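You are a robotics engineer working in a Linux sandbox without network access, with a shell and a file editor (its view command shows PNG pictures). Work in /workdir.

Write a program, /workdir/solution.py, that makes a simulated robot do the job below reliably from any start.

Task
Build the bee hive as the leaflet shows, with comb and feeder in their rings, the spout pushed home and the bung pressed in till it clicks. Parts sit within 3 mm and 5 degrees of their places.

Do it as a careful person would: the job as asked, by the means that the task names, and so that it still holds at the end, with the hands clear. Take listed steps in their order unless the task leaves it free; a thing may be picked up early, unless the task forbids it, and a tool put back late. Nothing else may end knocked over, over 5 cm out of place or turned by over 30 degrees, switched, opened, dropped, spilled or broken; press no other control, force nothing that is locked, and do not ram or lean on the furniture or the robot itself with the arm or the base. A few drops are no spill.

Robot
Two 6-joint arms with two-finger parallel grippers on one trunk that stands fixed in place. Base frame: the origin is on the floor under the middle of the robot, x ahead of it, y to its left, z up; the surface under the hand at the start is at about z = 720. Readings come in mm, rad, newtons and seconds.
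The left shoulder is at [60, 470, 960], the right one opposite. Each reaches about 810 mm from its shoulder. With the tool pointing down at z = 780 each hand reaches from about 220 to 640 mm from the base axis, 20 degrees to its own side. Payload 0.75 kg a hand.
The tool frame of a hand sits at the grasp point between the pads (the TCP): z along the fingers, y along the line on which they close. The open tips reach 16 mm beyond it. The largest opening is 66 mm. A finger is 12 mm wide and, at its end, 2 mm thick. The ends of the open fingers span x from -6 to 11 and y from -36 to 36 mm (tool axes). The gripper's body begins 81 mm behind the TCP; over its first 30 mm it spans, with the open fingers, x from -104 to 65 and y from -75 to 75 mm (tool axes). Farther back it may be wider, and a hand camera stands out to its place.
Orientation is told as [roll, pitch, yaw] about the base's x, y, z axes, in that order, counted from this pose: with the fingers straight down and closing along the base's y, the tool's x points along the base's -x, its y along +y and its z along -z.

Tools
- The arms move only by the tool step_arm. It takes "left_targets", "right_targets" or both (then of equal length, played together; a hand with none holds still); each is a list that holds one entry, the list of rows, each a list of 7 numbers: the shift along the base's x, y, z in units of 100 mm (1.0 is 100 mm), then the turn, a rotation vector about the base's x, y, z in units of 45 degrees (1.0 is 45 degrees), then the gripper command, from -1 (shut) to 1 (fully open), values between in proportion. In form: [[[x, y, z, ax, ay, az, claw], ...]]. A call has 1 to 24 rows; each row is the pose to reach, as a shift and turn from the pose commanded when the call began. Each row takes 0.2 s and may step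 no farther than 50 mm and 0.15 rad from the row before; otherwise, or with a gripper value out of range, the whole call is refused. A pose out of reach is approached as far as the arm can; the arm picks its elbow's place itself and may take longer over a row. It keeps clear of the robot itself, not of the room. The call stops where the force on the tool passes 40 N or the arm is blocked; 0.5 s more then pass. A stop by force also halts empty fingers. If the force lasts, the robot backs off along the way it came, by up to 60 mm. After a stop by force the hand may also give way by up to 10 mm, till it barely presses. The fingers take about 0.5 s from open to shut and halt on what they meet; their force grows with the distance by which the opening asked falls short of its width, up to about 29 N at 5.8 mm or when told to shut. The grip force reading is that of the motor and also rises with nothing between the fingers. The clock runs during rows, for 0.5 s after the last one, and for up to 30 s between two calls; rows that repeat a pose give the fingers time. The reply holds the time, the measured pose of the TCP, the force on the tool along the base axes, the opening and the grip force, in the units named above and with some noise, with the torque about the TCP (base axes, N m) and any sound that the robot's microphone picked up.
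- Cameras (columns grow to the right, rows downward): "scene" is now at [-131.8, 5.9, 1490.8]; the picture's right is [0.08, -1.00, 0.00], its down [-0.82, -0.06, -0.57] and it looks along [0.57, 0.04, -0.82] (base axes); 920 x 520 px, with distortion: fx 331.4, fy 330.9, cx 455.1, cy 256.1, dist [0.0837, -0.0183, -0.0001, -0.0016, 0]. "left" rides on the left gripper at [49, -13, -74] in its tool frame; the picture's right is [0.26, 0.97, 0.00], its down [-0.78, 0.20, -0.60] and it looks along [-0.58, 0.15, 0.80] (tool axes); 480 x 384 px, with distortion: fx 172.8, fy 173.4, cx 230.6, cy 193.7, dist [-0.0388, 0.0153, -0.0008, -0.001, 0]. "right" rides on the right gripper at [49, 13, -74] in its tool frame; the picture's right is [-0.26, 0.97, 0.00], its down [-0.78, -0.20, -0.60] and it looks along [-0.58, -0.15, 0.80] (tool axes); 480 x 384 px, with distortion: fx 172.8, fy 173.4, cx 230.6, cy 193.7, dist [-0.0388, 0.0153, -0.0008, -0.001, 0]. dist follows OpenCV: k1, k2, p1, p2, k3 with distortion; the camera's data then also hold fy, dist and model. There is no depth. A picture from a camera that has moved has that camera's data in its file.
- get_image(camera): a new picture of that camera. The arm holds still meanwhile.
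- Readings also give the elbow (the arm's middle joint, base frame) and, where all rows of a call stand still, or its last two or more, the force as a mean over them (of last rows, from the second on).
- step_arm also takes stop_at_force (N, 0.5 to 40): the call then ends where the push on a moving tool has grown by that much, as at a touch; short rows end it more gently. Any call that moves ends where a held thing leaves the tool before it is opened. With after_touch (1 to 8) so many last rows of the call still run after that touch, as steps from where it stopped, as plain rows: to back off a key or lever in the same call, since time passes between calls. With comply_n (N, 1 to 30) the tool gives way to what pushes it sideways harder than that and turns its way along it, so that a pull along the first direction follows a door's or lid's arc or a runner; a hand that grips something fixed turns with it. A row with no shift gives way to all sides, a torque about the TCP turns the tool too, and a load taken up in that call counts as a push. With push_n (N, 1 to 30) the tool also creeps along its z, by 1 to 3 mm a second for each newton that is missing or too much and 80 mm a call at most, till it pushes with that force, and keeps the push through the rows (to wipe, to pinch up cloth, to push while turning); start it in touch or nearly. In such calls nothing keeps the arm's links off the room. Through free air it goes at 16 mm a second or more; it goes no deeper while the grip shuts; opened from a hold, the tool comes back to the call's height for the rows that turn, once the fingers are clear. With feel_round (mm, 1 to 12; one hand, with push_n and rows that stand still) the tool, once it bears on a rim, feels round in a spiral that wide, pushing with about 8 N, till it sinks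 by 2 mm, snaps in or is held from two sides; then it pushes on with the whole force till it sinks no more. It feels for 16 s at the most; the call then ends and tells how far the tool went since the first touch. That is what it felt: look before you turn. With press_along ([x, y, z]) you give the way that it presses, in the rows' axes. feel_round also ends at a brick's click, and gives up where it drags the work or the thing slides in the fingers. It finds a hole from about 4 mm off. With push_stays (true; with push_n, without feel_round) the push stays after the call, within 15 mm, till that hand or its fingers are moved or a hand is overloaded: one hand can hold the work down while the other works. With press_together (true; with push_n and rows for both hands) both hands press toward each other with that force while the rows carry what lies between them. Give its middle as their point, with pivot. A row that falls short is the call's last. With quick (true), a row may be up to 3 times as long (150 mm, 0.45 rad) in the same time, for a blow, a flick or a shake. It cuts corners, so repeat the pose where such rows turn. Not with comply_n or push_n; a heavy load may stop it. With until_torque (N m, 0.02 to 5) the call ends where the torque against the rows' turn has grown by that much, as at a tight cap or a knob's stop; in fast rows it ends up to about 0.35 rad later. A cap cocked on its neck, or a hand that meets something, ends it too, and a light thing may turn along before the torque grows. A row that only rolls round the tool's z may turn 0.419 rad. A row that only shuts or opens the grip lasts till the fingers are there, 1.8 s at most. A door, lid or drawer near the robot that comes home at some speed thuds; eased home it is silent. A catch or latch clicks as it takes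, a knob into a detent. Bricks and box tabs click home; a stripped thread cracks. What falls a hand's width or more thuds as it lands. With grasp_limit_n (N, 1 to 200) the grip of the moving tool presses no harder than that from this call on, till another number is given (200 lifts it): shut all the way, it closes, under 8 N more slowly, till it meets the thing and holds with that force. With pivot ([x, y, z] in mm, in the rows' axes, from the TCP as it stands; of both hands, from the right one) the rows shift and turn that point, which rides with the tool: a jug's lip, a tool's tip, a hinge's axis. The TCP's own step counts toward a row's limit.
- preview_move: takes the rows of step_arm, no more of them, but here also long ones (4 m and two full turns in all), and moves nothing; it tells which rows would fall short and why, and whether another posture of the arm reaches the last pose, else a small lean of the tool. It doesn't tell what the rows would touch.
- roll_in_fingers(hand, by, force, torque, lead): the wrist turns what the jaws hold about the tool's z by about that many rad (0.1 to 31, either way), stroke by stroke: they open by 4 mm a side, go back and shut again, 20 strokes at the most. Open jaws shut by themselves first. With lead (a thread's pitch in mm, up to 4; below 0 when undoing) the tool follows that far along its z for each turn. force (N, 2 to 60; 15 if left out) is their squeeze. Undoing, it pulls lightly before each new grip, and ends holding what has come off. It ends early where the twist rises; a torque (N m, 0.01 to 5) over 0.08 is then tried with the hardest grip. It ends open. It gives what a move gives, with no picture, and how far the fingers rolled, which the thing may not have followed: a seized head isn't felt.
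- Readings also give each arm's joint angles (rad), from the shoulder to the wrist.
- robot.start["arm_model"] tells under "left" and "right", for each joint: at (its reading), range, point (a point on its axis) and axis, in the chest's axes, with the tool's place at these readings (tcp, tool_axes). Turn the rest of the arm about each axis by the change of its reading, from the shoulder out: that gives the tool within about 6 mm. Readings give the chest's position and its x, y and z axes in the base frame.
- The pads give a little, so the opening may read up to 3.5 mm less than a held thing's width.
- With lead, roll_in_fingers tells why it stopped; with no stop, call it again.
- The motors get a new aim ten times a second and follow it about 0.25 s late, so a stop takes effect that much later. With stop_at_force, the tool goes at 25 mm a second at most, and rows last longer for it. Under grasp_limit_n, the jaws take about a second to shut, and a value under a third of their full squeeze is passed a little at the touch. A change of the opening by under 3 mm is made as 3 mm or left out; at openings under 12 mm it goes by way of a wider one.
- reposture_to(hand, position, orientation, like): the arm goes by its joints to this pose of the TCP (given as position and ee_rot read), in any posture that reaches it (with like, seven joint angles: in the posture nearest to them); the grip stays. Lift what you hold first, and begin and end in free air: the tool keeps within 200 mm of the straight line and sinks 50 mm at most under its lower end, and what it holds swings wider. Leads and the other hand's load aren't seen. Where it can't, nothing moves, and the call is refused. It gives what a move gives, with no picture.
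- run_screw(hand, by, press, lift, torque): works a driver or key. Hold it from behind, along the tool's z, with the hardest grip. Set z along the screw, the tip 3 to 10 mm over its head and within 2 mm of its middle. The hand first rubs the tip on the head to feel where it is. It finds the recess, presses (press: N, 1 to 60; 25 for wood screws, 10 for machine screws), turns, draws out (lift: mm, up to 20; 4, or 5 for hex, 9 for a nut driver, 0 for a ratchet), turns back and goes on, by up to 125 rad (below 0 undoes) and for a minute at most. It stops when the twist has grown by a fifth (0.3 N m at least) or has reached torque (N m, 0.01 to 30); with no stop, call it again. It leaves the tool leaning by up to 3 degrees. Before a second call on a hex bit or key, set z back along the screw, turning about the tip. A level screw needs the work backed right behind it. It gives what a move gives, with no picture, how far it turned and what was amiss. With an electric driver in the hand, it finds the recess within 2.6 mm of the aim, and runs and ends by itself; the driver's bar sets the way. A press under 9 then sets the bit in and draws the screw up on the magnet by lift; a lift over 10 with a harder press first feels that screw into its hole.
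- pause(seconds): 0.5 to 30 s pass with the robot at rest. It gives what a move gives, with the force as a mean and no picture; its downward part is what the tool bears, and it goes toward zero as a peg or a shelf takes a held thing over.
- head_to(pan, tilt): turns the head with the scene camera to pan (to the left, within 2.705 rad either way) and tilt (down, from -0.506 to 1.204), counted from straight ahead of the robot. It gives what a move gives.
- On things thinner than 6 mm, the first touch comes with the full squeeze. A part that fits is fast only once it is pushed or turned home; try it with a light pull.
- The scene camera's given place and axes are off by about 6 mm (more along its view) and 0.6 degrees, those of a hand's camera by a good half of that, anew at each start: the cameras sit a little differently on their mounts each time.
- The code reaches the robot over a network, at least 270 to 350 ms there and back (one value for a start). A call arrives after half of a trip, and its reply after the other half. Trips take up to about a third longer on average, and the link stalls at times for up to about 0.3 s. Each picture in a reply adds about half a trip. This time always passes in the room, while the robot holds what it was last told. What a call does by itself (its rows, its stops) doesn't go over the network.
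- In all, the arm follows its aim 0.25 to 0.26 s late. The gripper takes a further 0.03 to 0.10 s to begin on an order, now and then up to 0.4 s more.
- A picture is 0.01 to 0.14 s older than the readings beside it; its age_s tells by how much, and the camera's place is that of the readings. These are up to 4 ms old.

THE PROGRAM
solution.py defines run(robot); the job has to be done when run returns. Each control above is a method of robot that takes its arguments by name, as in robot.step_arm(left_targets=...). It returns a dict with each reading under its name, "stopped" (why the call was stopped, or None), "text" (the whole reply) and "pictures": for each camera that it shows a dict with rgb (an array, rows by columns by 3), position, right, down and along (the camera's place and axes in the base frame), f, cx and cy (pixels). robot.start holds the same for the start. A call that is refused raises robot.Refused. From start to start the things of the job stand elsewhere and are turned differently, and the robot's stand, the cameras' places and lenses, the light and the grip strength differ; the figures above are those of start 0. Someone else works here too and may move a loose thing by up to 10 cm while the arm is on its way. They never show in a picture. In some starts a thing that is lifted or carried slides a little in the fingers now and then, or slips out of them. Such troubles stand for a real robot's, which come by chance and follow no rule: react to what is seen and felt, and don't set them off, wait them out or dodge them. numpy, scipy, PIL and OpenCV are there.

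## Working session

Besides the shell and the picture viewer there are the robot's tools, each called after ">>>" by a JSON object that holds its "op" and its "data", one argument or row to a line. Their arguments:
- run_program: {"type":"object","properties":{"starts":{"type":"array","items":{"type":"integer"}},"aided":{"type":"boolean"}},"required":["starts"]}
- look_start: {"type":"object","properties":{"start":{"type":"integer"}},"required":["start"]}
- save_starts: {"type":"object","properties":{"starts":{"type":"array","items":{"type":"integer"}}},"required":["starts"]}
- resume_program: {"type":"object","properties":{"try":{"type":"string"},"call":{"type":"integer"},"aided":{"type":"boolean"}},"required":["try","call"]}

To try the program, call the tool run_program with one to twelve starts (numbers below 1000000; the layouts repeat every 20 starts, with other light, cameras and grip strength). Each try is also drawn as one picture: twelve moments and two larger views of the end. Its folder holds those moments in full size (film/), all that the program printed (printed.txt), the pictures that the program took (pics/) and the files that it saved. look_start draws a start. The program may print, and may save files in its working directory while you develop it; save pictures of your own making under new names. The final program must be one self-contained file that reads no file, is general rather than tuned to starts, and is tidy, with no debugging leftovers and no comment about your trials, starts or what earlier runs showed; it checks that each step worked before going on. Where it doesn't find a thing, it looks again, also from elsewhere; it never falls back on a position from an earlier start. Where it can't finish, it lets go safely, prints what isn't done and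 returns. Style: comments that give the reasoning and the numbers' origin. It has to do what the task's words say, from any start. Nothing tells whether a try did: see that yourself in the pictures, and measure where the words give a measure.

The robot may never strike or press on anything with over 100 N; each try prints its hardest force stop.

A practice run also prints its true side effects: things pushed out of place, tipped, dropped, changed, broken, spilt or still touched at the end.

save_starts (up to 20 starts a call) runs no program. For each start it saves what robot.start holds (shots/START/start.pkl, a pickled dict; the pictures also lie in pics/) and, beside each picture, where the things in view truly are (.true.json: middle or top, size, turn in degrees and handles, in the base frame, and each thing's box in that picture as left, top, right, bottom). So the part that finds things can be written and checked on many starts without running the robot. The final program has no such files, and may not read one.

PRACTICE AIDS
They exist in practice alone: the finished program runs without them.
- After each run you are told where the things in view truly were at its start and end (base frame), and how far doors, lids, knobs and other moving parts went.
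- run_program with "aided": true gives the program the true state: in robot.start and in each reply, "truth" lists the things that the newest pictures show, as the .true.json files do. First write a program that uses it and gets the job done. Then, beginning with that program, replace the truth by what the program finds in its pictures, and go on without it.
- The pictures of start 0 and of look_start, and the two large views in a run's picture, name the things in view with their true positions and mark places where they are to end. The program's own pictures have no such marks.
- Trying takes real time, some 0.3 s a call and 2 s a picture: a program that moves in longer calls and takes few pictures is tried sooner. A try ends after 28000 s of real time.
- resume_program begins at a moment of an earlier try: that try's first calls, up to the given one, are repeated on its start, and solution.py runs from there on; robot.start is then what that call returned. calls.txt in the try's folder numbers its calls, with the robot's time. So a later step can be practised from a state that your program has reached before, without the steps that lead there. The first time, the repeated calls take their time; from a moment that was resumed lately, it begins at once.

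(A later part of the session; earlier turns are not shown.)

View /workdir/dev/v.png

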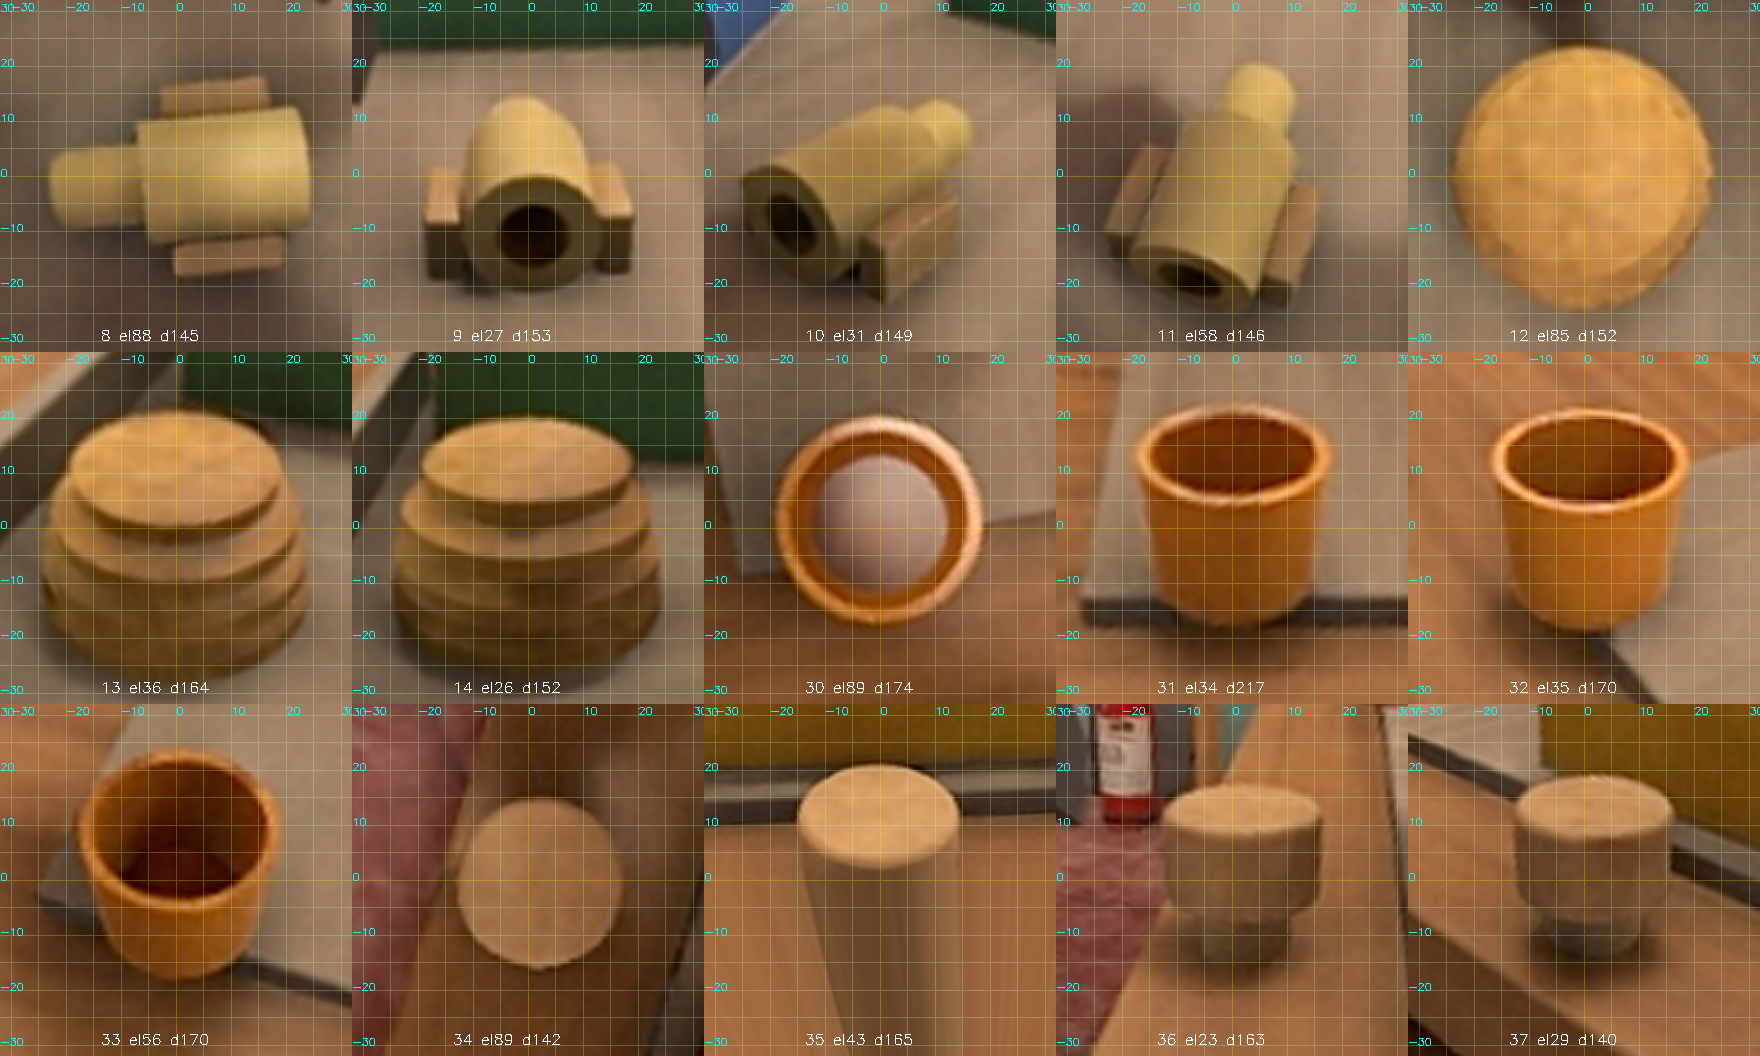

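```bash
cd /workdir/dev; cat > g4.py <<'E'
from g3 import *
def hid_cyl(P,eye,cyls):
    d=eye-P; out=np.zeros(len(P),bool)
    for r,z0,z1 in cyls:
        r=r-.35; a=(d[:,:2]**2).sum(1)+1e-9; b=(P[:,:2]*d[:,:2]).sum(1); c=(P[:,:2]**2).sum(1)-r*r; D=b*b-a*c; s=np.sqrt(np.maximum(D,0))
        t1,t2=(z0+.3-P[:,2])/d[:,2],(z1-.3-P[:,2])/d[:,2]
        lo=np.maximum((-b-s)/a,np.minimum(t1,t2)); hi=np.minimum((-b+s)/a,np.maximum(t1,t2)); out|=(D>0)&(hi>lo)&(hi>0)
    return out
def sil(r0,z0,r1,z1,eye,n=4):
    D=np.hypot(*eye[:2]); a=np.arctan2(eye[1],eye[0]); k=(r1-r0)/(z1-z0); b=np.arccos(np.clip((r0+k*(eye[2]-z0))/D,-1,1)); o=[]
    for s in(-1,1):
        u=np.array([np.cos(a+s*b),np.sin(a+s*b)])
        for t in np.linspace(.2,.8,n): o.append(np.r_[u*(r0+t*(r1-r0)),z0+t*(z1-z0),unit(np.r_[u*k,1])])
    return np.array(o)
def stack(tiers,eye,extra=()):
    E=[x for r,z0,z1 in tiers for x in (circle((0,0,z0),r,30),circle((0,0,z1),r,30),sil(r,z0,r,z1,eye))]+list(extra)
    E=np.vstack(E); return E,hid_cyl(E[:,:3],eye,tiers)
def spout(p,eye): return stack([(p['rs'],0,p['ls']),(p['rb'],p['ls'],p['L'])],eye,[circle((0,0,p['L']),p['ri'],16)])
def bung(p,eye): return stack([(p['rs'],0,p['ls']),(p['rb'],p['ls'],p['L'])],eye)
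def comb(p,eye): z=[0,p['z1'],p['z2'],p['z3'],p['z4']]; return stack([(p['r%d'%i],z[i],z[i+1]) for i in range(4)],eye)
def feeder(p,eye):
    E=np.vstack([circle((0,0,0),p['r0'],30),circle((0,0,p['h']),p['r1'],30),circle((0,0,p['h']),p['ri'],30),sil(p['r0'],0,p['r1']-.7,p['h'],eye,6)])
    return E,hid_cyl(E[:,:3],eye,[(p['r0'],0,p['h']-3)])
def boxes_model(bx,eye,extra=()):
    E=list(extra)
    for lo,hi in bx:
        for ax in range(3):
            o=[k for k in range(3) if k!=ax]
            for a in (lo,hi):
                for b in (lo,hi):
                    P=np.zeros((8,6)); P[:,ax]=lo[ax]+(hi[ax]-lo[ax])*np.linspace(.1,.9,8); P[:,o[0]]=a[o[0]]; P[:,o[1]]=b[o[1]]; P[:,3+ax]=1; E.append(P)
    E=np.vstack(E); return E,hidden(E[:,:3],eye,bx)
def chock(p,eye):
    E,h=boxes_model([((p['x0'],p['a'],0),(p['x1'],p['b'],p['h'])),((p['x0'],-p['b'],0),(p['x1'],-p['a'],p['h']))],eye)
    return E,h|hid_cyl(E[:,[1,2,0]]-[0,11,0],eye[[1,2,0]]-[0,11,0],[(11.5,-22,6)])
def lid(p,eye):
    h=p['h']; return boxes_model([((-62.5,-62.5,0),(62.5,62.5,h)),((-p['x'],p['a'],h),(p['x'],p['b'],p['H'])),((-p['x'],-p['b'],h),(p['x'],-p['a'],p['H']))],eye,[circle((0,0,h),p['cr'],24)]+[circle((s*53.5,0,h),p['hr'],12) for s in(-1,1)])
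def floor(p,eye):
    return boxes_model([((-62.5,-77.5,p['b']),(62.5,77.5,p['h']))],eye,[circle((0,15,p['h']+p['rh']),p['ro'],40),circle((0,15,p['h']+p['rh']),p['ri'],40)])
def fit(name,idx,model,par,W,rngs=(4,3,2,2,1.5,1.5,1.5)):
    free=list(par); views=[V[i] for i in idx]; x=np.zeros(len(free)+3+3*len(idx))
    def un(x):
        p={k:par[k]+x[i] for i,k in enumerate(free)}; y=x[len(free):]; W2=T_of(Rz(y[2]),W[:3,3]+[y[0],y[1],0])@T_of(W[:3,:3],0)
        return p,[inv(v.T)@T_of(np.eye(3),d)@W2 for v,d in zip(views,y[3:].reshape(-1,3))],W2
    for rng in rngs:
        p,Ts,_=un(x); obs=[]
        for v,T in zip(views,Ts):
            eye=inv(T)[:3,3]; E,hd=model(p,eye); m=~hd; uv,n=normals(v,T,E[m]); off,w=measure(v,uv,n,rng); obs.append((m,uv+off[:,None]*n,n,np.sqrt(w),eye))
        def f(x):
            p,TT,_=un(x)
            return np.concatenate([((v.px(xf(T,model(p,eye)[0][m,:3]))-q)*n).sum(1)*w for v,T,(m,q,n,w,eye) in zip(views,TT,obs)]+[x[:len(free)+3]*.05,x[len(free)+3:]*1.5])
        x=least_squares(f,x,loss='cauchy',f_scale=.2*rng,max_nfev=8).x
    p,Ts,W2=un(x); print(name,{k:round(float(a),2) for k,a in p.items()},W2[:3,3],x[len(free):])
    return W2
if __name__=='__main__':
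    Ws=T_of(Rz(3)@Ry(-90),(436,151,739))
    fit('spout',[8,9,10,11],spout,dict(rs=6.7,ls=16,rb=11,L=44,ri=5),Ws)
    fit('chock',[8,9,10,11],chock,dict(x0=-16,x1=2,a=11.5,b=16.5,h=10),T_of(Rz(3),(414,150,728)))
    fit('comb',[12,13,14],comb,dict(r0=23.5,r1=23.5,r2=21.5,r3=17.5,z1=8,z2=16,z3=24,z4=30),T_of(Rz(0),(603,289,728)))
    fit('feeder',[30,31,32,33],feeder,dict(r0=14.5,r1=16.5,ri=14.5,h=27.5),T_of(Rz(0),(345,-194,728)))
    fit('bung',[34,35,36,37],bung,dict(rs=9,ls=12,rb=14,L=28),T_of(Rz(0),(310,-392,720)))
    Wl=fit('lid',[38,39,40,41,42],lid,dict(h=16,H=32,x=62.5,a=42,b=57,cr=9.3,hr=4.3),T_of(Rz(-90),(570,-395,728)))
    Wf=fit('floor',[18,19,20,43,44],floor,dict(h=26,b=11,rh=4,ro=31,ri=27.4),T_of(Rz(29),(507,-41,720)))
    Wb=T_of(Rz(-60),(395,275,728))
    ims=[gridim(V[i],Wb,(0,-62.5,0),(1,0,0),(0,0,1),70,70,3.5,10)[:290] for i in (15,16,17)]
    ims+=[gridim(V[i],Wl,(-62.5,0,0),(0,1,0),(0,0,1),70,50,3.5,10)[:290] for i in (40,)]+[gridim(V[40],Wl,(62.5,0,0),(0,1,0),(0,0,1),70,50,3.5,10)[:290]]
    ims+=[gridim(V[19],Wf,(-62.5,0,0),(0,1,0),(0,0,1),85,50,2.9,10)[:290],gridim(V[43],Wf,(0,-77.5,0),(1,0,0),(0,0,1),85,50,2.9,10)[:290]]
    Wd=T_of(Rz(-87),(497,230,728))
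    ims+=[gridim(V[21],Wd,(120,120,22),(1,0,0),(0,1,0),80,50,3,10)[:290],gridim(V[30],T_of(Rz(0),(345,-194,728)),(0,0,0),(1,0,0),(0,1,0),80,50,3,10)[:290]]
    grid(ims,3)
E
python3 g4.py
```

```text
spout {'rs': 6.83, 'ls': 14.76, 'rb': 10.93, 'L': 42.99, 'ri': 5.7} [434.98 151.56 739.  ] [-1.02  0.56 -0.37 -0.23 -0.04  0.11  0.03 -0.13  0.44  0.03  0.34  0.12  0.03  0.05 -0.04]
chock {'x0': -16.9, 'x1': 2.4, 'a': 11.31, 'b': 17.09, 'h': 11.39} [413.48 150.95 728.  ] [-0.52  0.95 -0.84 -0.18  0.05  2.1  -0.04 -0.27  0.77  0.09 -0.03  0.19  0.07  0.1  -0.09]
comb {'r0': 24.56, 'r1': 24.04, 'r2': 21.93, 'r3': 18.17, 'z1': 8.97, 'z2': 16.44, 'z3': 24.56, 'z4': 28.77} [603.27 289.4  728.  ] [  0.27   0.4  -10.51   0.07   0.08  -2.41  -0.13  -0.19   1.12   0.03   0.03   0.95]
feeder {'r0': 15.09, 'r1': 17.23, 'ri': 14.91, 'h': 27.1} [ 347.42 -193.97  728.  ] [ 2.42  0.03 -9.44 -1.21 -0.02  0.01  2.52 -0.16 -0.09  0.02  2.4   0.1  -0.    0.18  0.05]
bung {'rs': 8.98, 'ls': 12.36, 'rb': 13.78, 'L': 27.92} [ 311.96 -391.99  720.  ] [ 1.96  0.01 -3.63  0.04 -0.1  -0.15 -0.01  0.17  0.16 -0.13 -0.05 -0.06  0.08  0.03  0.28]
lid {'h': 15.66, 'H': 31.12, 'x': 62.14, 'a': 40.56, 'b': 57.52, 'cr': 9.43, 'hr': 4.48} [ 571.77 -394.37  728.  ] [ 1.77  0.63  0.06  0.23  0.16  0.28  0.06 -0.42 -0.29 -0.01  0.02 -0.06 -0.14 -0.05 -0.11 -0.05  0.01  0.31]
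floor {'h': 25.98, 'b': 12.97, 'rh': 4.33, 'ro': 29.59, 'ri': 29.59} [507.5  -40.91 720.  ] [ 0.5   0.09 -0.06  0.05 -0.96  0.   -0.11 -0.38  0.27 -1.11  0.21 -4.56  0.82  0.55 -0.04  1.61 -0.04 -0.05]
```

View /workdir/dev/v.png

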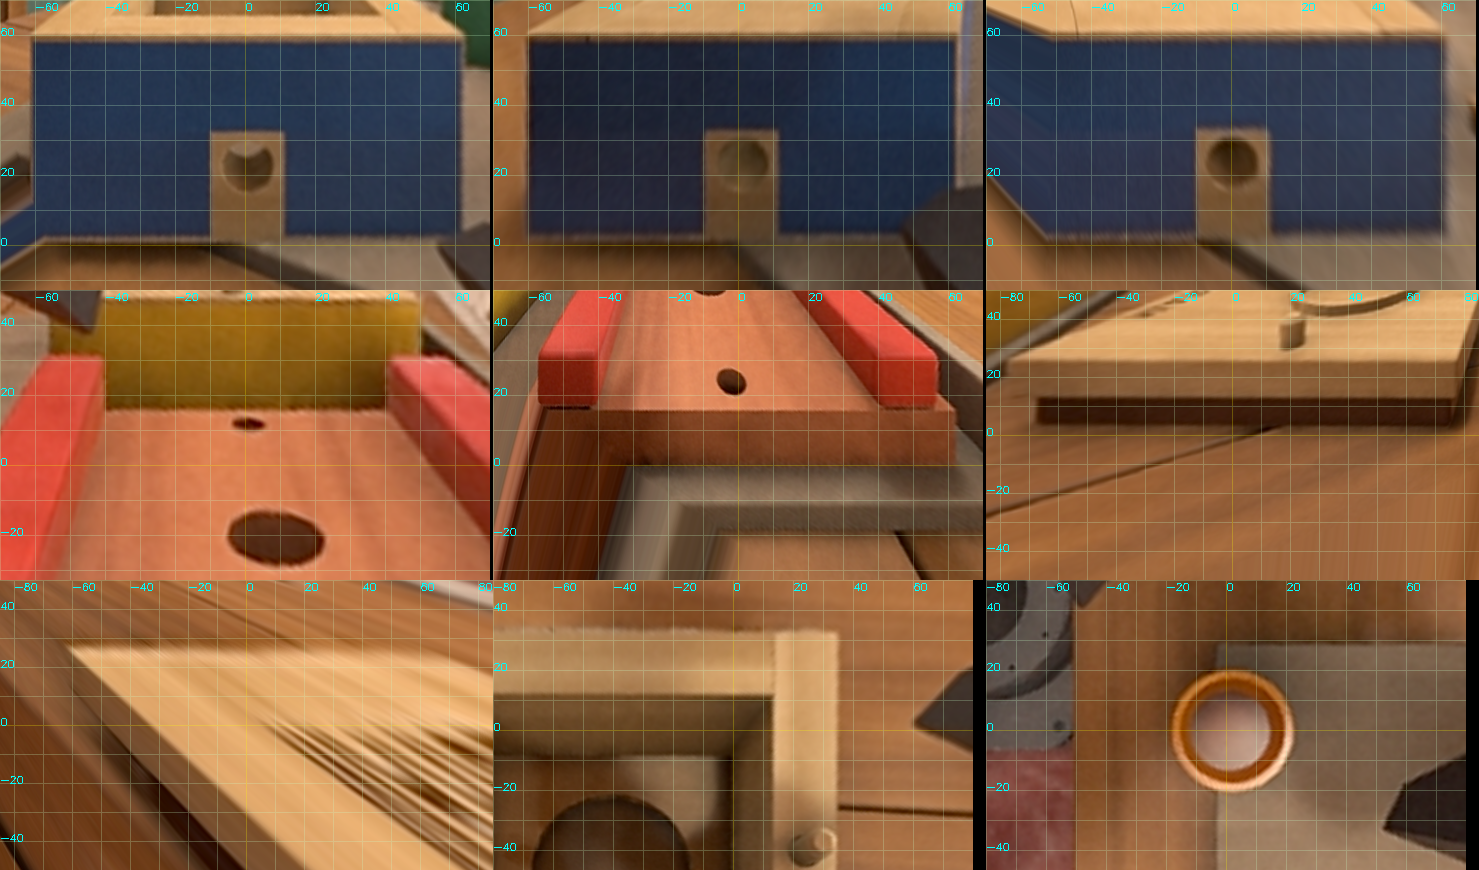

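```bash
cd /workdir; ls; ls dev runs; cat dev/kin.py dev/bot.py
```

```text
dev
pics
runs
shots
solution.py
start0
dev:
bot.py
cal007.pkl
e1.py
e1_005_start3.pkl
e1_005_start7.pkl
e2.py
e3.py
g1.pkl
g1.py
g2.pkl
g2.py
g3.py
g4.py
kin.py
m0.png
m12.png
m16.png
m4.png
m8.png
mont.py
p2.py
p3.py
p4.py
p5.py
p6.py
plot.py
probe_lib.py
show.py
v.png
v2.png
vis0.py

runs:
002_start1
003_start0
004_start0
005_start3
005_start7
006_start3
006_start8
007_start7
008_start7
import numpy as np, cv2, pickle
from scipy.spatial.transform import Rotation as Rot
R0 = np.diag([-1.,1.,-1.])
def R_of(rpy): return Rot.from_euler('xyz', rpy).as_matrix() @ R0
def rpy_of(R): return Rot.from_matrix(R @ R0.T).as_euler('xyz')
def rot(v): return cv2.Rodrigues(np.asarray(v,float))[0]
def rotvec(R): return Rot.from_matrix(R).as_rotvec()
def Rz(a): return rot([0,0,np.radians(a)])
def Ry(a): return rot([0,np.radians(a),0])
def Rx(a): return rot([np.radians(a),0,0])
def unit(v): v=np.asarray(v,float); return v/np.linalg.norm(v)
SH={'left':np.array([60.,470,960]),'right':np.array([60.,-470,960])}
L1=305.94; A1=np.arctan2(60,300); L2=300.; L3=199.8
LIM=np.array([[-3.05433,3.05433],[-1.81514,1.22173],[0.03491,3.10669],[-3.05433,3.05433],[-1.8326,2.19911],[-3.05433,3.05433]])
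def rz(a): c,s=np.cos(a),np.sin(a); return np.array([[c,-s,0],[s,c,0],[0,0,1]])
def ry(a): c,s=np.cos(a),np.sin(a); return np.array([[c,0,s],[0,1,0],[-s,0,c]])
def fk(h,q):
    sg=-1 if h=='left' else 1
    A=rz(sg*q[0]); B=A@ry(q[1]); e=SH[h]+B@np.array([60.,0,300])
    C=B@ry(q[2]); w=e+C[:,2]*L2
    R=C@rz(sg*q[3])@ry(q[4])@rz(sg*q[5])
    return w+R[:,2]*L3,R
def ik(h,p,R):
    sg=-1 if h=='left' else 1
    w=p-R[:,2]*L3-SH[h]; d=np.linalg.norm(w)
    if d>L1+L2-0.5: return None
    az=np.arctan2(w[1],w[0]); r=np.hypot(w[0],w[1])
    el=np.arctan2(r,w[2])
    a=np.arccos((L1**2+d*d-L2**2)/(2*L1*d)); b=np.arccos((L2**2+d*d-L1**2)/(2*L2*d))
    q2=el-a-A1; q3=el+b-q2
    M=(rz(az)@ry(q2+q3)).T@R
    q5=np.arccos(np.clip(M[2,2],-1,1)); q4=np.arctan2(M[1,2],M[0,2]); q6=np.arctan2(M[2,1],-M[2,0])
    return np.array([sg*az,q2,q3,sg*q4,q5,sg*q6])
def q6(rep,h): q=np.array(rep[h+'_joint angles'],float); return q[[0,1,3,4,5,6]]
def cam_in_tool(st,h):
    pic=st['pictures'][h]; R=R_of(st[h+'_ee_rot']); p=np.array(st[h+'_position'])
    return R.T@(pic['position']-p), R.T@np.array([pic['right'],pic['down'],pic['along']]).T
def jac(h,q):
    p,R=fk(h,q); J=[]
    for j in range(6):
        d=np.zeros(6); d[j]=1e-5; p2,R2=fk(h,q+d); J.append(np.r_[p2-p,rotvec(R2@R.T)]/1e-5)
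    return np.array(J).T
class Bot:
    def __init__(s, robot):
        s.r = robot; s.last = robot.start; s.log=[]; s.g={'left':1.,'right':1.}
        s.cam={h:cam_in_tool(robot.start,h) for h in SH}
    def pose(s,h): return np.array(s.last[h+'_position'],float),R_of(s.last[h+'_ee_rot'])
    def path(s,h,poses,g=None,hold=0,**kw):
        if g is not None: s.g[h]=g
        p0,Ra=s.pose(h); poses=list(poses)+[poses[-1]]*hold
        for i in range(0,len(poses),24):
            ch=poses[i:i+24]
            rows=[[float(v) for v in list((p-p0)/100)+list(rotvec(R@Ra.T)/(np.pi/4))+[s.g[h]]] for p,R in ch]
            s.last=s.r.step_arm(**{h+'_targets':[rows]},**kw)
            if s.last['stopped']: print('STOP',s.last['stopped']); break
            p0,Ra=ch[-1]
        return s.last
    def line(s,h,p=None,R=None,step=40.,ang=.13,**kw):
        p0,Ra=s.pose(h); p=p0 if p is None else np.array(p,float); R=Ra if R is None else R
        dr=rotvec(R@Ra.T); n=max(1,int(np.ceil(max(np.linalg.norm(p-p0)/step,np.linalg.norm(dr)/ang))))
        return s.path(h,[(p0+(p-p0)*k/n,rot(dr*k/n)@Ra) for k in range(1,n+1)],**kw)
    def goto(s,h,p,R,zs=800,**kw):
        p0,Ra=s.pose(h); p=np.array(p,float)
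        qa=q6(s.last,h); qb=ik(h,p,R)
        def low(P):
            return min((P[0]+P[1]@v)[2] for v in ([0,36,16],[0,-36,16],[65,75,-81],[65,-75,-81],[-104,75,-81],[-104,-75,-81]))
        for up in (0,.1,.2,.3,.45):
            dense=[fk(h,qa+(qb-qa)*t-np.array([0,up,0,0,-up,0])*min(1,4*t,4-4*t)) for t in np.linspace(0,1,200)]
            zl=min(low(dense[0]),low(dense[-1]),zs)
            if min(low(P) for P in dense[::4])>=zl-2 and min(low(P) for P in dense[50:150:4])>=min(zs,zl+30)-2: break
        dense[-1]=(p,R)
        out=[]; la=(p0,Ra)
        for i,(a,b) in enumerate(dense):
            if i==199 or np.linalg.norm(dense[i+1][0]-la[0])>42 or np.linalg.norm(rotvec(dense[i+1][1]@la[1].T))>.13:
                out.append((a,b)); la=(a,b)
        s.path(h,out,**kw); s.want=(p,R)
        e=np.linalg.norm(s.pose(h)[0]-p)
        if e>25: print('FELL SHORT',h,p,s.pose(h)[0],s.last['text'][:200])
        return s.last
    def view(s,h,target,dist,az,el,pix=(0,-.45),zmin=790,prefer=0):
        """camera at dist from target; az: direction the camera looks in; el: degrees below level"""
        d=np.array([np.cos(np.radians(el))*np.cos(np.radians(az)),np.cos(np.radians(el))*np.sin(np.radians(az)),-np.sin(np.radians(el))])
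        c=np.array(target)-d*dist; t,Rc=s.cam[h]; u=Rc@unit([pix[0],pix[1],1])
        Rb=rot(unit(np.cross(u,d))*np.arccos(u@d)); best=None
        for a in np.radians(np.arange(0,360,5)):
            R=rot(d*a)@Rb; p=c-R@t; q=ik(h,p,R)
            if q is None or (q<LIM[:,0]+.1).any() or (q>LIM[:,1]-.1).any() or q[2]<.5 or q[4]<.25: continue
            pts=[p+R@v for v in ([0,36,16],[0,-36,16],[65,75,-81],[65,-75,-81],[-104,75,-81],[-104,-75,-81])]
            if min(x[2] for x in pts)<zmin: continue
            cost=abs(q[3])+.5*abs(q[5])
            if best is None or cost<best[0]: best=(cost,p,R)
        return None if best is None else best[1:]
    def snap(s, cam, tag=''):
        rep = s.r.get_image(camera=cam)
        s.log.append(dict(tag=tag,cam=cam,pic=rep['pictures'][cam],truth=rep.get('truth'),state={k:v for k,v in s.last.items() if k not in('pictures','text','truth')}))
        return rep['pictures'][cam]
    def save(s, name='log.pkl'):
        pickle.dump(s.log, open(name,'wb'))
def truth_of(rep):
    T={}
    for t in rep['truth']: T.setdefault(t['name'],[]).append(t)
    return T
```

```bash
cd /workdir; cat dev/vis0.py dev/g4.py dev/show.py
```

```text
from kin import *
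def T_of(R,p): T=np.eye(4); T[:3,:3]=R; T[:3,3]=p; return T
def inv(T): return T_of(T[:3,:3].T,-T[:3,:3].T@T[:3,3])
def xf(T,P): return P@T[:3,:3].T+T[:3,3]
class View:
    def __init__(s,pic):
        s.rgb=pic['rgb']; s.K=(pic['f'],pic['fy'],pic['cx'],pic['cy']); s.d=np.array(pic['dist'])
        R=np.array([pic['right'],pic['down'],pic['along']]).T; u,_,v=np.linalg.svd(R)
        s.T=T_of(u@v,pic['position']); s.h,s.w=s.rgb.shape[:2]
        s.img=s.rgb.astype(np.float32)
        s._m=None
    def px(s,P):
        z=np.maximum(P[...,2],1.); x=P[...,0]/z; y=P[...,1]/z; r=np.minimum(x*x+y*y,4); k1,k2,p1,p2,_=s.d
        g=1+k1*r+k2*r*r
        return np.stack([s.K[0]*(x*g+2*p1*x*y+p2*(r+2*x*x))+s.K[2],s.K[1]*(y*g+p1*(r+2*y*y)+2*p2*x*y)+s.K[3]],-1)
    def ray(s,uv):
        K=np.array([[s.K[0],0,s.K[2]],[0,s.K[1],s.K[3]],[0,0,1]])
        n=cv2.undistortPointsIter(np.array(uv,float).reshape(-1,1,2),K,s.d,None,None,(3,30,1e-9)).reshape(-1,2)
        return np.c_[n,np.ones(len(n))]
    def maps(s):
        if s._m is None:
            L=cv2.GaussianBlur(np.log(s.img+12),(0,0),1.0)
            gx=cv2.Sobel(L,cv2.CV_32F,1,0)/8; gy=cv2.Sobel(L,cv2.CV_32F,0,1)/8
            a,b,c=(gx*gx).sum(2),(gx*gy).sum(2),(gy*gy).sum(2); M=[]
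            for k in range(12):
                co,si=np.cos(k*np.pi/12),np.sin(k*np.pi/12)
                n=np.sqrt(np.maximum(a*co*co+2*b*co*si+c*si*si,0)); t=np.sqrt(np.maximum(a+c-n*n,0))
                e=np.maximum(n-2*t,0); M.append(cv2.GaussianBlur(e/(e+.05),(0,0),1.2))
            s._m=np.array(M)
        return s._m
    def at(s,uv):
        uv=uv.astype(np.float32); sh=uv.shape[:-1]; u=uv.reshape(sh[0],-1,2)
        return cv2.remap(s.img,u[...,0],u[...,1],cv2.INTER_CUBIC,borderMode=cv2.BORDER_REPLICATE).reshape(*sh,3)
def seg(a,b,step=4,m=2):
    a=np.array(a,float);b=np.array(b,float);L=np.linalg.norm(b-a);n=max(1,int((L-2*m)/step)+1)
    t=np.linspace(m,L-m,n)/L if n>1 else np.array([.5])
    return np.c_[a+t[:,None]*(b-a),np.tile((b-a)/L,(n,1))]
def rect(x0,x1,y0,y1,z,**k):
    c=[(x0,y0,z),(x1,y0,z),(x1,y1,z),(x0,y1,z)]
    return np.vstack([seg(c[i],c[(i+1)%4],**k) for i in range(4)])
def circle(c,r,n=24):
    a=np.arange(n)*2*np.pi/n
    return np.c_[np.array(c)+r*np.c_[np.cos(a),np.sin(a),0*a],-np.sin(a),np.cos(a),0*a]
def hidden(P,eye,boxes):
    out=np.zeros(len(P),bool); d=eye-P; d=d/np.linalg.norm(d,axis=1,keepdims=True); d[np.abs(d)<1e-9]=1e-9
    for lo,hi in boxes:
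        t1=(np.array(lo)+.4-P)/d; t2=(np.array(hi)-.4-P)/d
        a=np.minimum(t1,t2).max(1); b=np.maximum(t1,t2).min(1)
        out|=(b>a)&(b>0)
    return out
def normals(v,T,E):
    uv=v.px(xf(T,E[:,:3])); t=v.px(xf(T,E[:,:3]+.2*E[:,3:]))-uv; t/=np.linalg.norm(t,axis=1,keepdims=True)+1e-12
    return uv,np.c_[-t[:,1],t[:,0]]
def coarse(v,T,E,boxes,rng=26):
    M=v.maps(); E=E[~hidden(E[:,:3],inv(T)[:3,3],boxes)]; best=(-1,)
    g=np.arange(-rng,rng+1,2); d=unit(T[:3,3])
    for roll in (-6,-3,0,3,6):
        for sc in (.9,.95,1,1.05,1.1):
            T2=T_of(rot(d*np.radians(roll))@T[:3,:3],T[:3,3]*sc); uv,n=normals(v,T2,E)
            k=np.round(np.arctan2(n[:,1],n[:,0])/np.pi*12).astype(int)%12
            x=np.clip(np.round(uv[:,0,None,None]+g[None,None,:]).astype(int),0,v.w-1); y=np.clip(np.round(uv[:,1,None,None]+g[None,:,None]).astype(int),0,v.h-1)
            S=M[k[:,None,None],y,x].mean(0); i,j=np.unravel_index(S.argmax(),S.shape)
            if S[i,j]>best[0]: best=(S[i,j],T2,g[j],g[i])
    _,T2,dx,dy=best; a=unit(T2[:3,3]); b=unit(v.ray(v.px(T2[:3,3])+[dx,dy])[0])
    return T_of(rot(np.cross(a,b)),0)@T2,best[0]
def measure(v,uv,n,rng):
    s=np.arange(-rng-1,rng+1.01,.5); t=np.c_[n[:,1],-n[:,0]]
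    pr=np.mean([v.at(uv[:,None]+o*t[:,None]+s[None,:,None]*n[:,None]) for o in (-1,0,1)],0)
    g=np.linalg.norm(pr[:,2:]-pr[:,:-2],axis=2); s=s[1:-1]
    pk=(g[:,1:-1]>=g[:,:-2])&(g[:,1:-1]>g[:,2:])
    sc=np.where(pk,np.sqrt(g[:,1:-1])*np.exp(-.5*(s[1:-1]/(.7*rng))**2),0); i=sc.argmax(1)+1; r=np.arange(len(i))
    a,b,c=g[r,i-1],g[r,i],g[r,i+1]; off=s[i]+.25*(a-c)/np.minimum(a-2*b+c,-1e-6)
    ok=(sc.max(1)>0)&(b>3)&(uv[:,0]>2)&(uv[:,0]<v.w-3)&(uv[:,1]>2)&(uv[:,1]<v.h-3)
    return off,np.where(ok,b/(b+8),0)
def refine(v,T,E,boxes,rngs=(6,4,3,2,2,1.5,1.5)):
    for rng in rngs:
        F=E[~hidden(E[:,:3],inv(T)[:3,3],boxes)]; uv,n=normals(v,T,F); off,w=measure(v,uv,n,rng)
        J=np.stack([((v.px(xf(T@T_of(rot(e[3:]*1e-3),e[:3]*.1),F[:,:3]))-uv)*n).sum(1) for e in np.eye(6)],1)/np.r_[[.1]*3,[1e-3]*3]
        x=np.zeros(6)
        for it in range(5):
            r=off-J@x; W=w/(1+(r/(.2*rng))**2)**2
            x=np.linalg.solve(J.T@(J*W[:,None])+np.diag([1e-3]*3+[10]*3),J.T@(W*off))
        T=T@T_of(rot(x[3:]),x[:3])
    r=off-J@x; inl=(w>0)&(np.abs(r)<.7)
    return T,inl.mean(),np.sqrt((r[inl]**2).mean())
def ortho(v,T,o,ax,ay,wx,wy,s=6):
    gx,gy=np.meshgrid(np.arange(-wx,wx,1/s),np.arange(wy,-wy,-1/s))
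    P=np.array(o)+gx[...,None]*np.array(ax)+gy[...,None]*np.array(ay)
    return np.clip(v.at(v.px(xf(T,P))),0,255).astype(np.uint8)[:,:,::-1].copy()
def draw(v,T,E,boxes,s=2):
    im=cv2.resize(v.rgb[:,:,::-1],None,fx=s,fy=s,interpolation=cv2.INTER_CUBIC)
    for u in v.px(xf(T,E[~hidden(E[:,:3],inv(T)[:3,3],boxes),:3])): cv2.circle(im,tuple(int(round(a*8)) for a in (u+.5)*s-.5),8,(0,255,0),-1,cv2.LINE_AA,3)
    return im
def frame_model(h,inner=42.5):
    E=np.vstack([rect(-62.5,62.5,-62.5,62.5,h),rect(-inner,inner,-inner,inner,h)])
    B=[((-62.5,-62.5,0),(-inner,62.5,h)),((inner,-62.5,0),(62.5,62.5,h)),((-62.5,-62.5,0),(62.5,-inner,h)),((-62.5,inner,0),(62.5,62.5,h))]
    return E,B
from g3 import *
def hid_cyl(P,eye,cyls):
    d=eye-P; out=np.zeros(len(P),bool)
    for r,z0,z1 in cyls:
        r=r-.35; a=(d[:,:2]**2).sum(1)+1e-9; b=(P[:,:2]*d[:,:2]).sum(1); c=(P[:,:2]**2).sum(1)-r*r; D=b*b-a*c; s=np.sqrt(np.maximum(D,0))
        t1,t2=(z0+.3-P[:,2])/d[:,2],(z1-.3-P[:,2])/d[:,2]
        lo=np.maximum((-b-s)/a,np.minimum(t1,t2)); hi=np.minimum((-b+s)/a,np.maximum(t1,t2)); out|=(D>0)&(hi>lo)&(hi>0)
    return out
def sil(r0,z0,r1,z1,eye,n=4):
    D=np.hypot(*eye[:2]); a=np.arctan2(eye[1],eye[0]); k=(r1-r0)/(z1-z0); b=np.arccos(np.clip((r0+k*(eye[2]-z0))/D,-1,1)); o=[]
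    for s in(-1,1):
        u=np.array([np.cos(a+s*b),np.sin(a+s*b)])
        for t in np.linspace(.2,.8,n): o.append(np.r_[u*(r0+t*(r1-r0)),z0+t*(z1-z0),unit(np.r_[u*k,1])])
    return np.array(o)
def stack(tiers,eye,extra=()):
    E=[x for r,z0,z1 in tiers for x in (circle((0,0,z0),r,30),circle((0,0,z1),r,30),sil(r,z0,r,z1,eye))]+list(extra)
    E=np.vstack(E); return E,hid_cyl(E[:,:3],eye,tiers)
def spout(p,eye): return stack([(p['rs'],0,p['ls']),(p['rb'],p['ls'],p['L'])],eye,[circle((0,0,p['L']),p['ri'],16)])
def bung(p,eye): return stack([(p['rs'],0,p['ls']),(p['rb'],p['ls'],p['L'])],eye)
def comb(p,eye): z=[0,p['z1'],p['z2'],p['z3'],p['z4']]; return stack([(p['r%d'%i],z[i],z[i+1]) for i in range(4)],eye)
def feeder(p,eye):
    E=np.vstack([circle((0,0,0),p['r0'],30),circle((0,0,p['h']),p['r1'],30),circle((0,0,p['h']),p['ri'],30),sil(p['r0'],0,p['r1']-.7,p['h'],eye,6)])
    return E,hid_cyl(E[:,:3],eye,[(p['r0'],0,p['h']-3)])
def boxes_model(bx,eye,extra=()):
    E=list(extra)
    for lo,hi in bx:
        for ax in range(3):
            o=[k for k in range(3) if k!=ax]
            for a in (lo,hi):
                for b in (lo,hi):
                    P=np.zeros((8,6)); P[:,ax]=lo[ax]+(hi[ax]-lo[ax])*np.linspace(.1,.9,8); P[:,o[0]]=a[o[0]]; P[:,o[1]]=b[o[1]]; P[:,3+ax]=1; E.append(P)
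    E=np.vstack(E); return E,hidden(E[:,:3],eye,bx)
def chock(p,eye):
    E,h=boxes_model([((p['x0'],p['a'],0),(p['x1'],p['b'],p['h'])),((p['x0'],-p['b'],0),(p['x1'],-p['a'],p['h']))],eye)
    return E,h|hid_cyl(E[:,[1,2,0]]-[0,11,0],eye[[1,2,0]]-[0,11,0],[(11.5,-22,6)])
def lid(p,eye):
    h=p['h']; return boxes_model([((-62.5,-62.5,0),(62.5,62.5,h)),((-p['x'],p['a'],h),(p['x'],p['b'],p['H'])),((-p['x'],-p['b'],h),(p['x'],-p['a'],p['H']))],eye,[circle((0,0,h),p['cr'],24)]+[circle((s*53.5,0,h),p['hr'],12) for s in(-1,1)])
def floor(p,eye):
    return boxes_model([((-62.5,-77.5,p['b']),(62.5,77.5,p['h']))],eye,[circle((0,15,p['h']+p['rh']),p['ro'],40),circle((0,15,p['h']+p['rh']),p['ri'],40)])
def fit(name,idx,model,par,W,rngs=(4,3,2,2,1.5,1.5,1.5)):
    free=list(par); views=[V[i] for i in idx]; x=np.zeros(len(free)+3+3*len(idx))
    def un(x):
        p={k:par[k]+x[i] for i,k in enumerate(free)}; y=x[len(free):]; W2=T_of(Rz(y[2]),W[:3,3]+[y[0],y[1],0])@T_of(W[:3,:3],0)
        return p,[inv(v.T)@T_of(np.eye(3),d)@W2 for v,d in zip(views,y[3:].reshape(-1,3))],W2
    for rng in rngs:
        p,Ts,_=un(x); obs=[]
        for v,T in zip(views,Ts):
            eye=inv(T)[:3,3]; E,hd=model(p,eye); m=~hd; uv,n=normals(v,T,E[m]); off,w=measure(v,uv,n,rng); obs.append((m,uv+off[:,None]*n,n,np.sqrt(w),eye))
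        def f(x):
            p,TT,_=un(x)
            return np.concatenate([((v.px(xf(T,model(p,eye)[0][m,:3]))-q)*n).sum(1)*w for v,T,(m,q,n,w,eye) in zip(views,TT,obs)]+[x[:len(free)+3]*.05,x[len(free)+3:]*1.5])
        x=least_squares(f,x,loss='cauchy',f_scale=.2*rng,max_nfev=8).x
    p,Ts,W2=un(x); print(name,{k:round(float(a),2) for k,a in p.items()},W2[:3,3],x[len(free):])
    return W2
if __name__=='__main__':
    Ws=T_of(Rz(3)@Ry(-90),(436,151,739))
    fit('spout',[8,9,10,11],spout,dict(rs=6.7,ls=16,rb=11,L=44,ri=5),Ws)
    fit('chock',[8,9,10,11],chock,dict(x0=-16,x1=2,a=11.5,b=16.5,h=10),T_of(Rz(3),(414,150,728)))
    fit('comb',[12,13,14],comb,dict(r0=23.5,r1=23.5,r2=21.5,r3=17.5,z1=8,z2=16,z3=24,z4=30),T_of(Rz(0),(603,289,728)))
    fit('feeder',[30,31,32,33],feeder,dict(r0=14.5,r1=16.5,ri=14.5,h=27.5),T_of(Rz(0),(345,-194,728)))
    fit('bung',[34,35,36,37],bung,dict(rs=9,ls=12,rb=14,L=28),T_of(Rz(0),(310,-392,720)))
    Wl=fit('lid',[38,39,40,41,42],lid,dict(h=16,H=32,x=62.5,a=42,b=57,cr=9.3,hr=4.3),T_of(Rz(-90),(570,-395,728)))
    Wf=fit('floor',[18,19,20,43,44],floor,dict(h=26,b=11,rh=4,ro=31,ri=27.4),T_of(Rz(29),(507,-41,720)))
    Wb=T_of(Rz(-60),(395,275,728))
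    ims=[gridim(V[i],Wb,(0,-62.5,0),(1,0,0),(0,0,1),70,70,3.5,10)[:290] for i in (15,16,17)]
    ims+=[gridim(V[i],Wl,(-62.5,0,0),(0,1,0),(0,0,1),70,50,3.5,10)[:290] for i in (40,)]+[gridim(V[40],Wl,(62.5,0,0),(0,1,0),(0,0,1),70,50,3.5,10)[:290]]
    ims+=[gridim(V[19],Wf,(-62.5,0,0),(0,1,0),(0,0,1),85,50,2.9,10)[:290],gridim(V[43],Wf,(0,-77.5,0),(1,0,0),(0,0,1),85,50,2.9,10)[:290]]
    Wd=T_of(Rz(-87),(497,230,728))
    ims+=[gridim(V[21],Wd,(120,120,22),(1,0,0),(0,1,0),80,50,3,10)[:290],gridim(V[30],T_of(Rz(0),(345,-194,728)),(0,0,0),(1,0,0),(0,1,0),80,50,3,10)[:290]]
    grid(ims,3)
import pickle,cv2,numpy as np,sys
def load(run):
    import glob
    return pickle.load(open(glob.glob(f'/workdir/runs/{run}*/log.pkl')[0],'rb'))
def grid(ims,cols,out='/workdir/dev/v.png'):
    h=max(i.shape[0] for i in ims); w=max(i.shape[1] for i in ims)
    ims=[cv2.copyMakeBorder(i,0,h-i.shape[0],0,w-i.shape[1],0) for i in ims]
    while len(ims)%cols: ims.append(np.zeros_like(ims[0]))
    cv2.imwrite(out,np.vstack([np.hstack(ims[k:k+cols]) for k in range(0,len(ims),cols)]))
def crop(e,cx,cy,r,s,flip=True,ry=None):
    im=np.ascontiguousarray(e['pic']['rgb'][:,:,::-1]); ry=ry or r
    M=np.array([[s,0,(r-cx)*s],[0,s,(ry-cy)*s]],float)
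    o=cv2.warpAffine(im,M,(int(2*r*s),int(2*ry*s)),flags=cv2.INTER_LANCZOS4)
    if flip: o=cv2.rotate(o,cv2.ROTATE_180)
    o=o.copy(); cv2.putText(o,str(e['tag']),(5,18),0,.55,(255,255,0),1)
    return o
```

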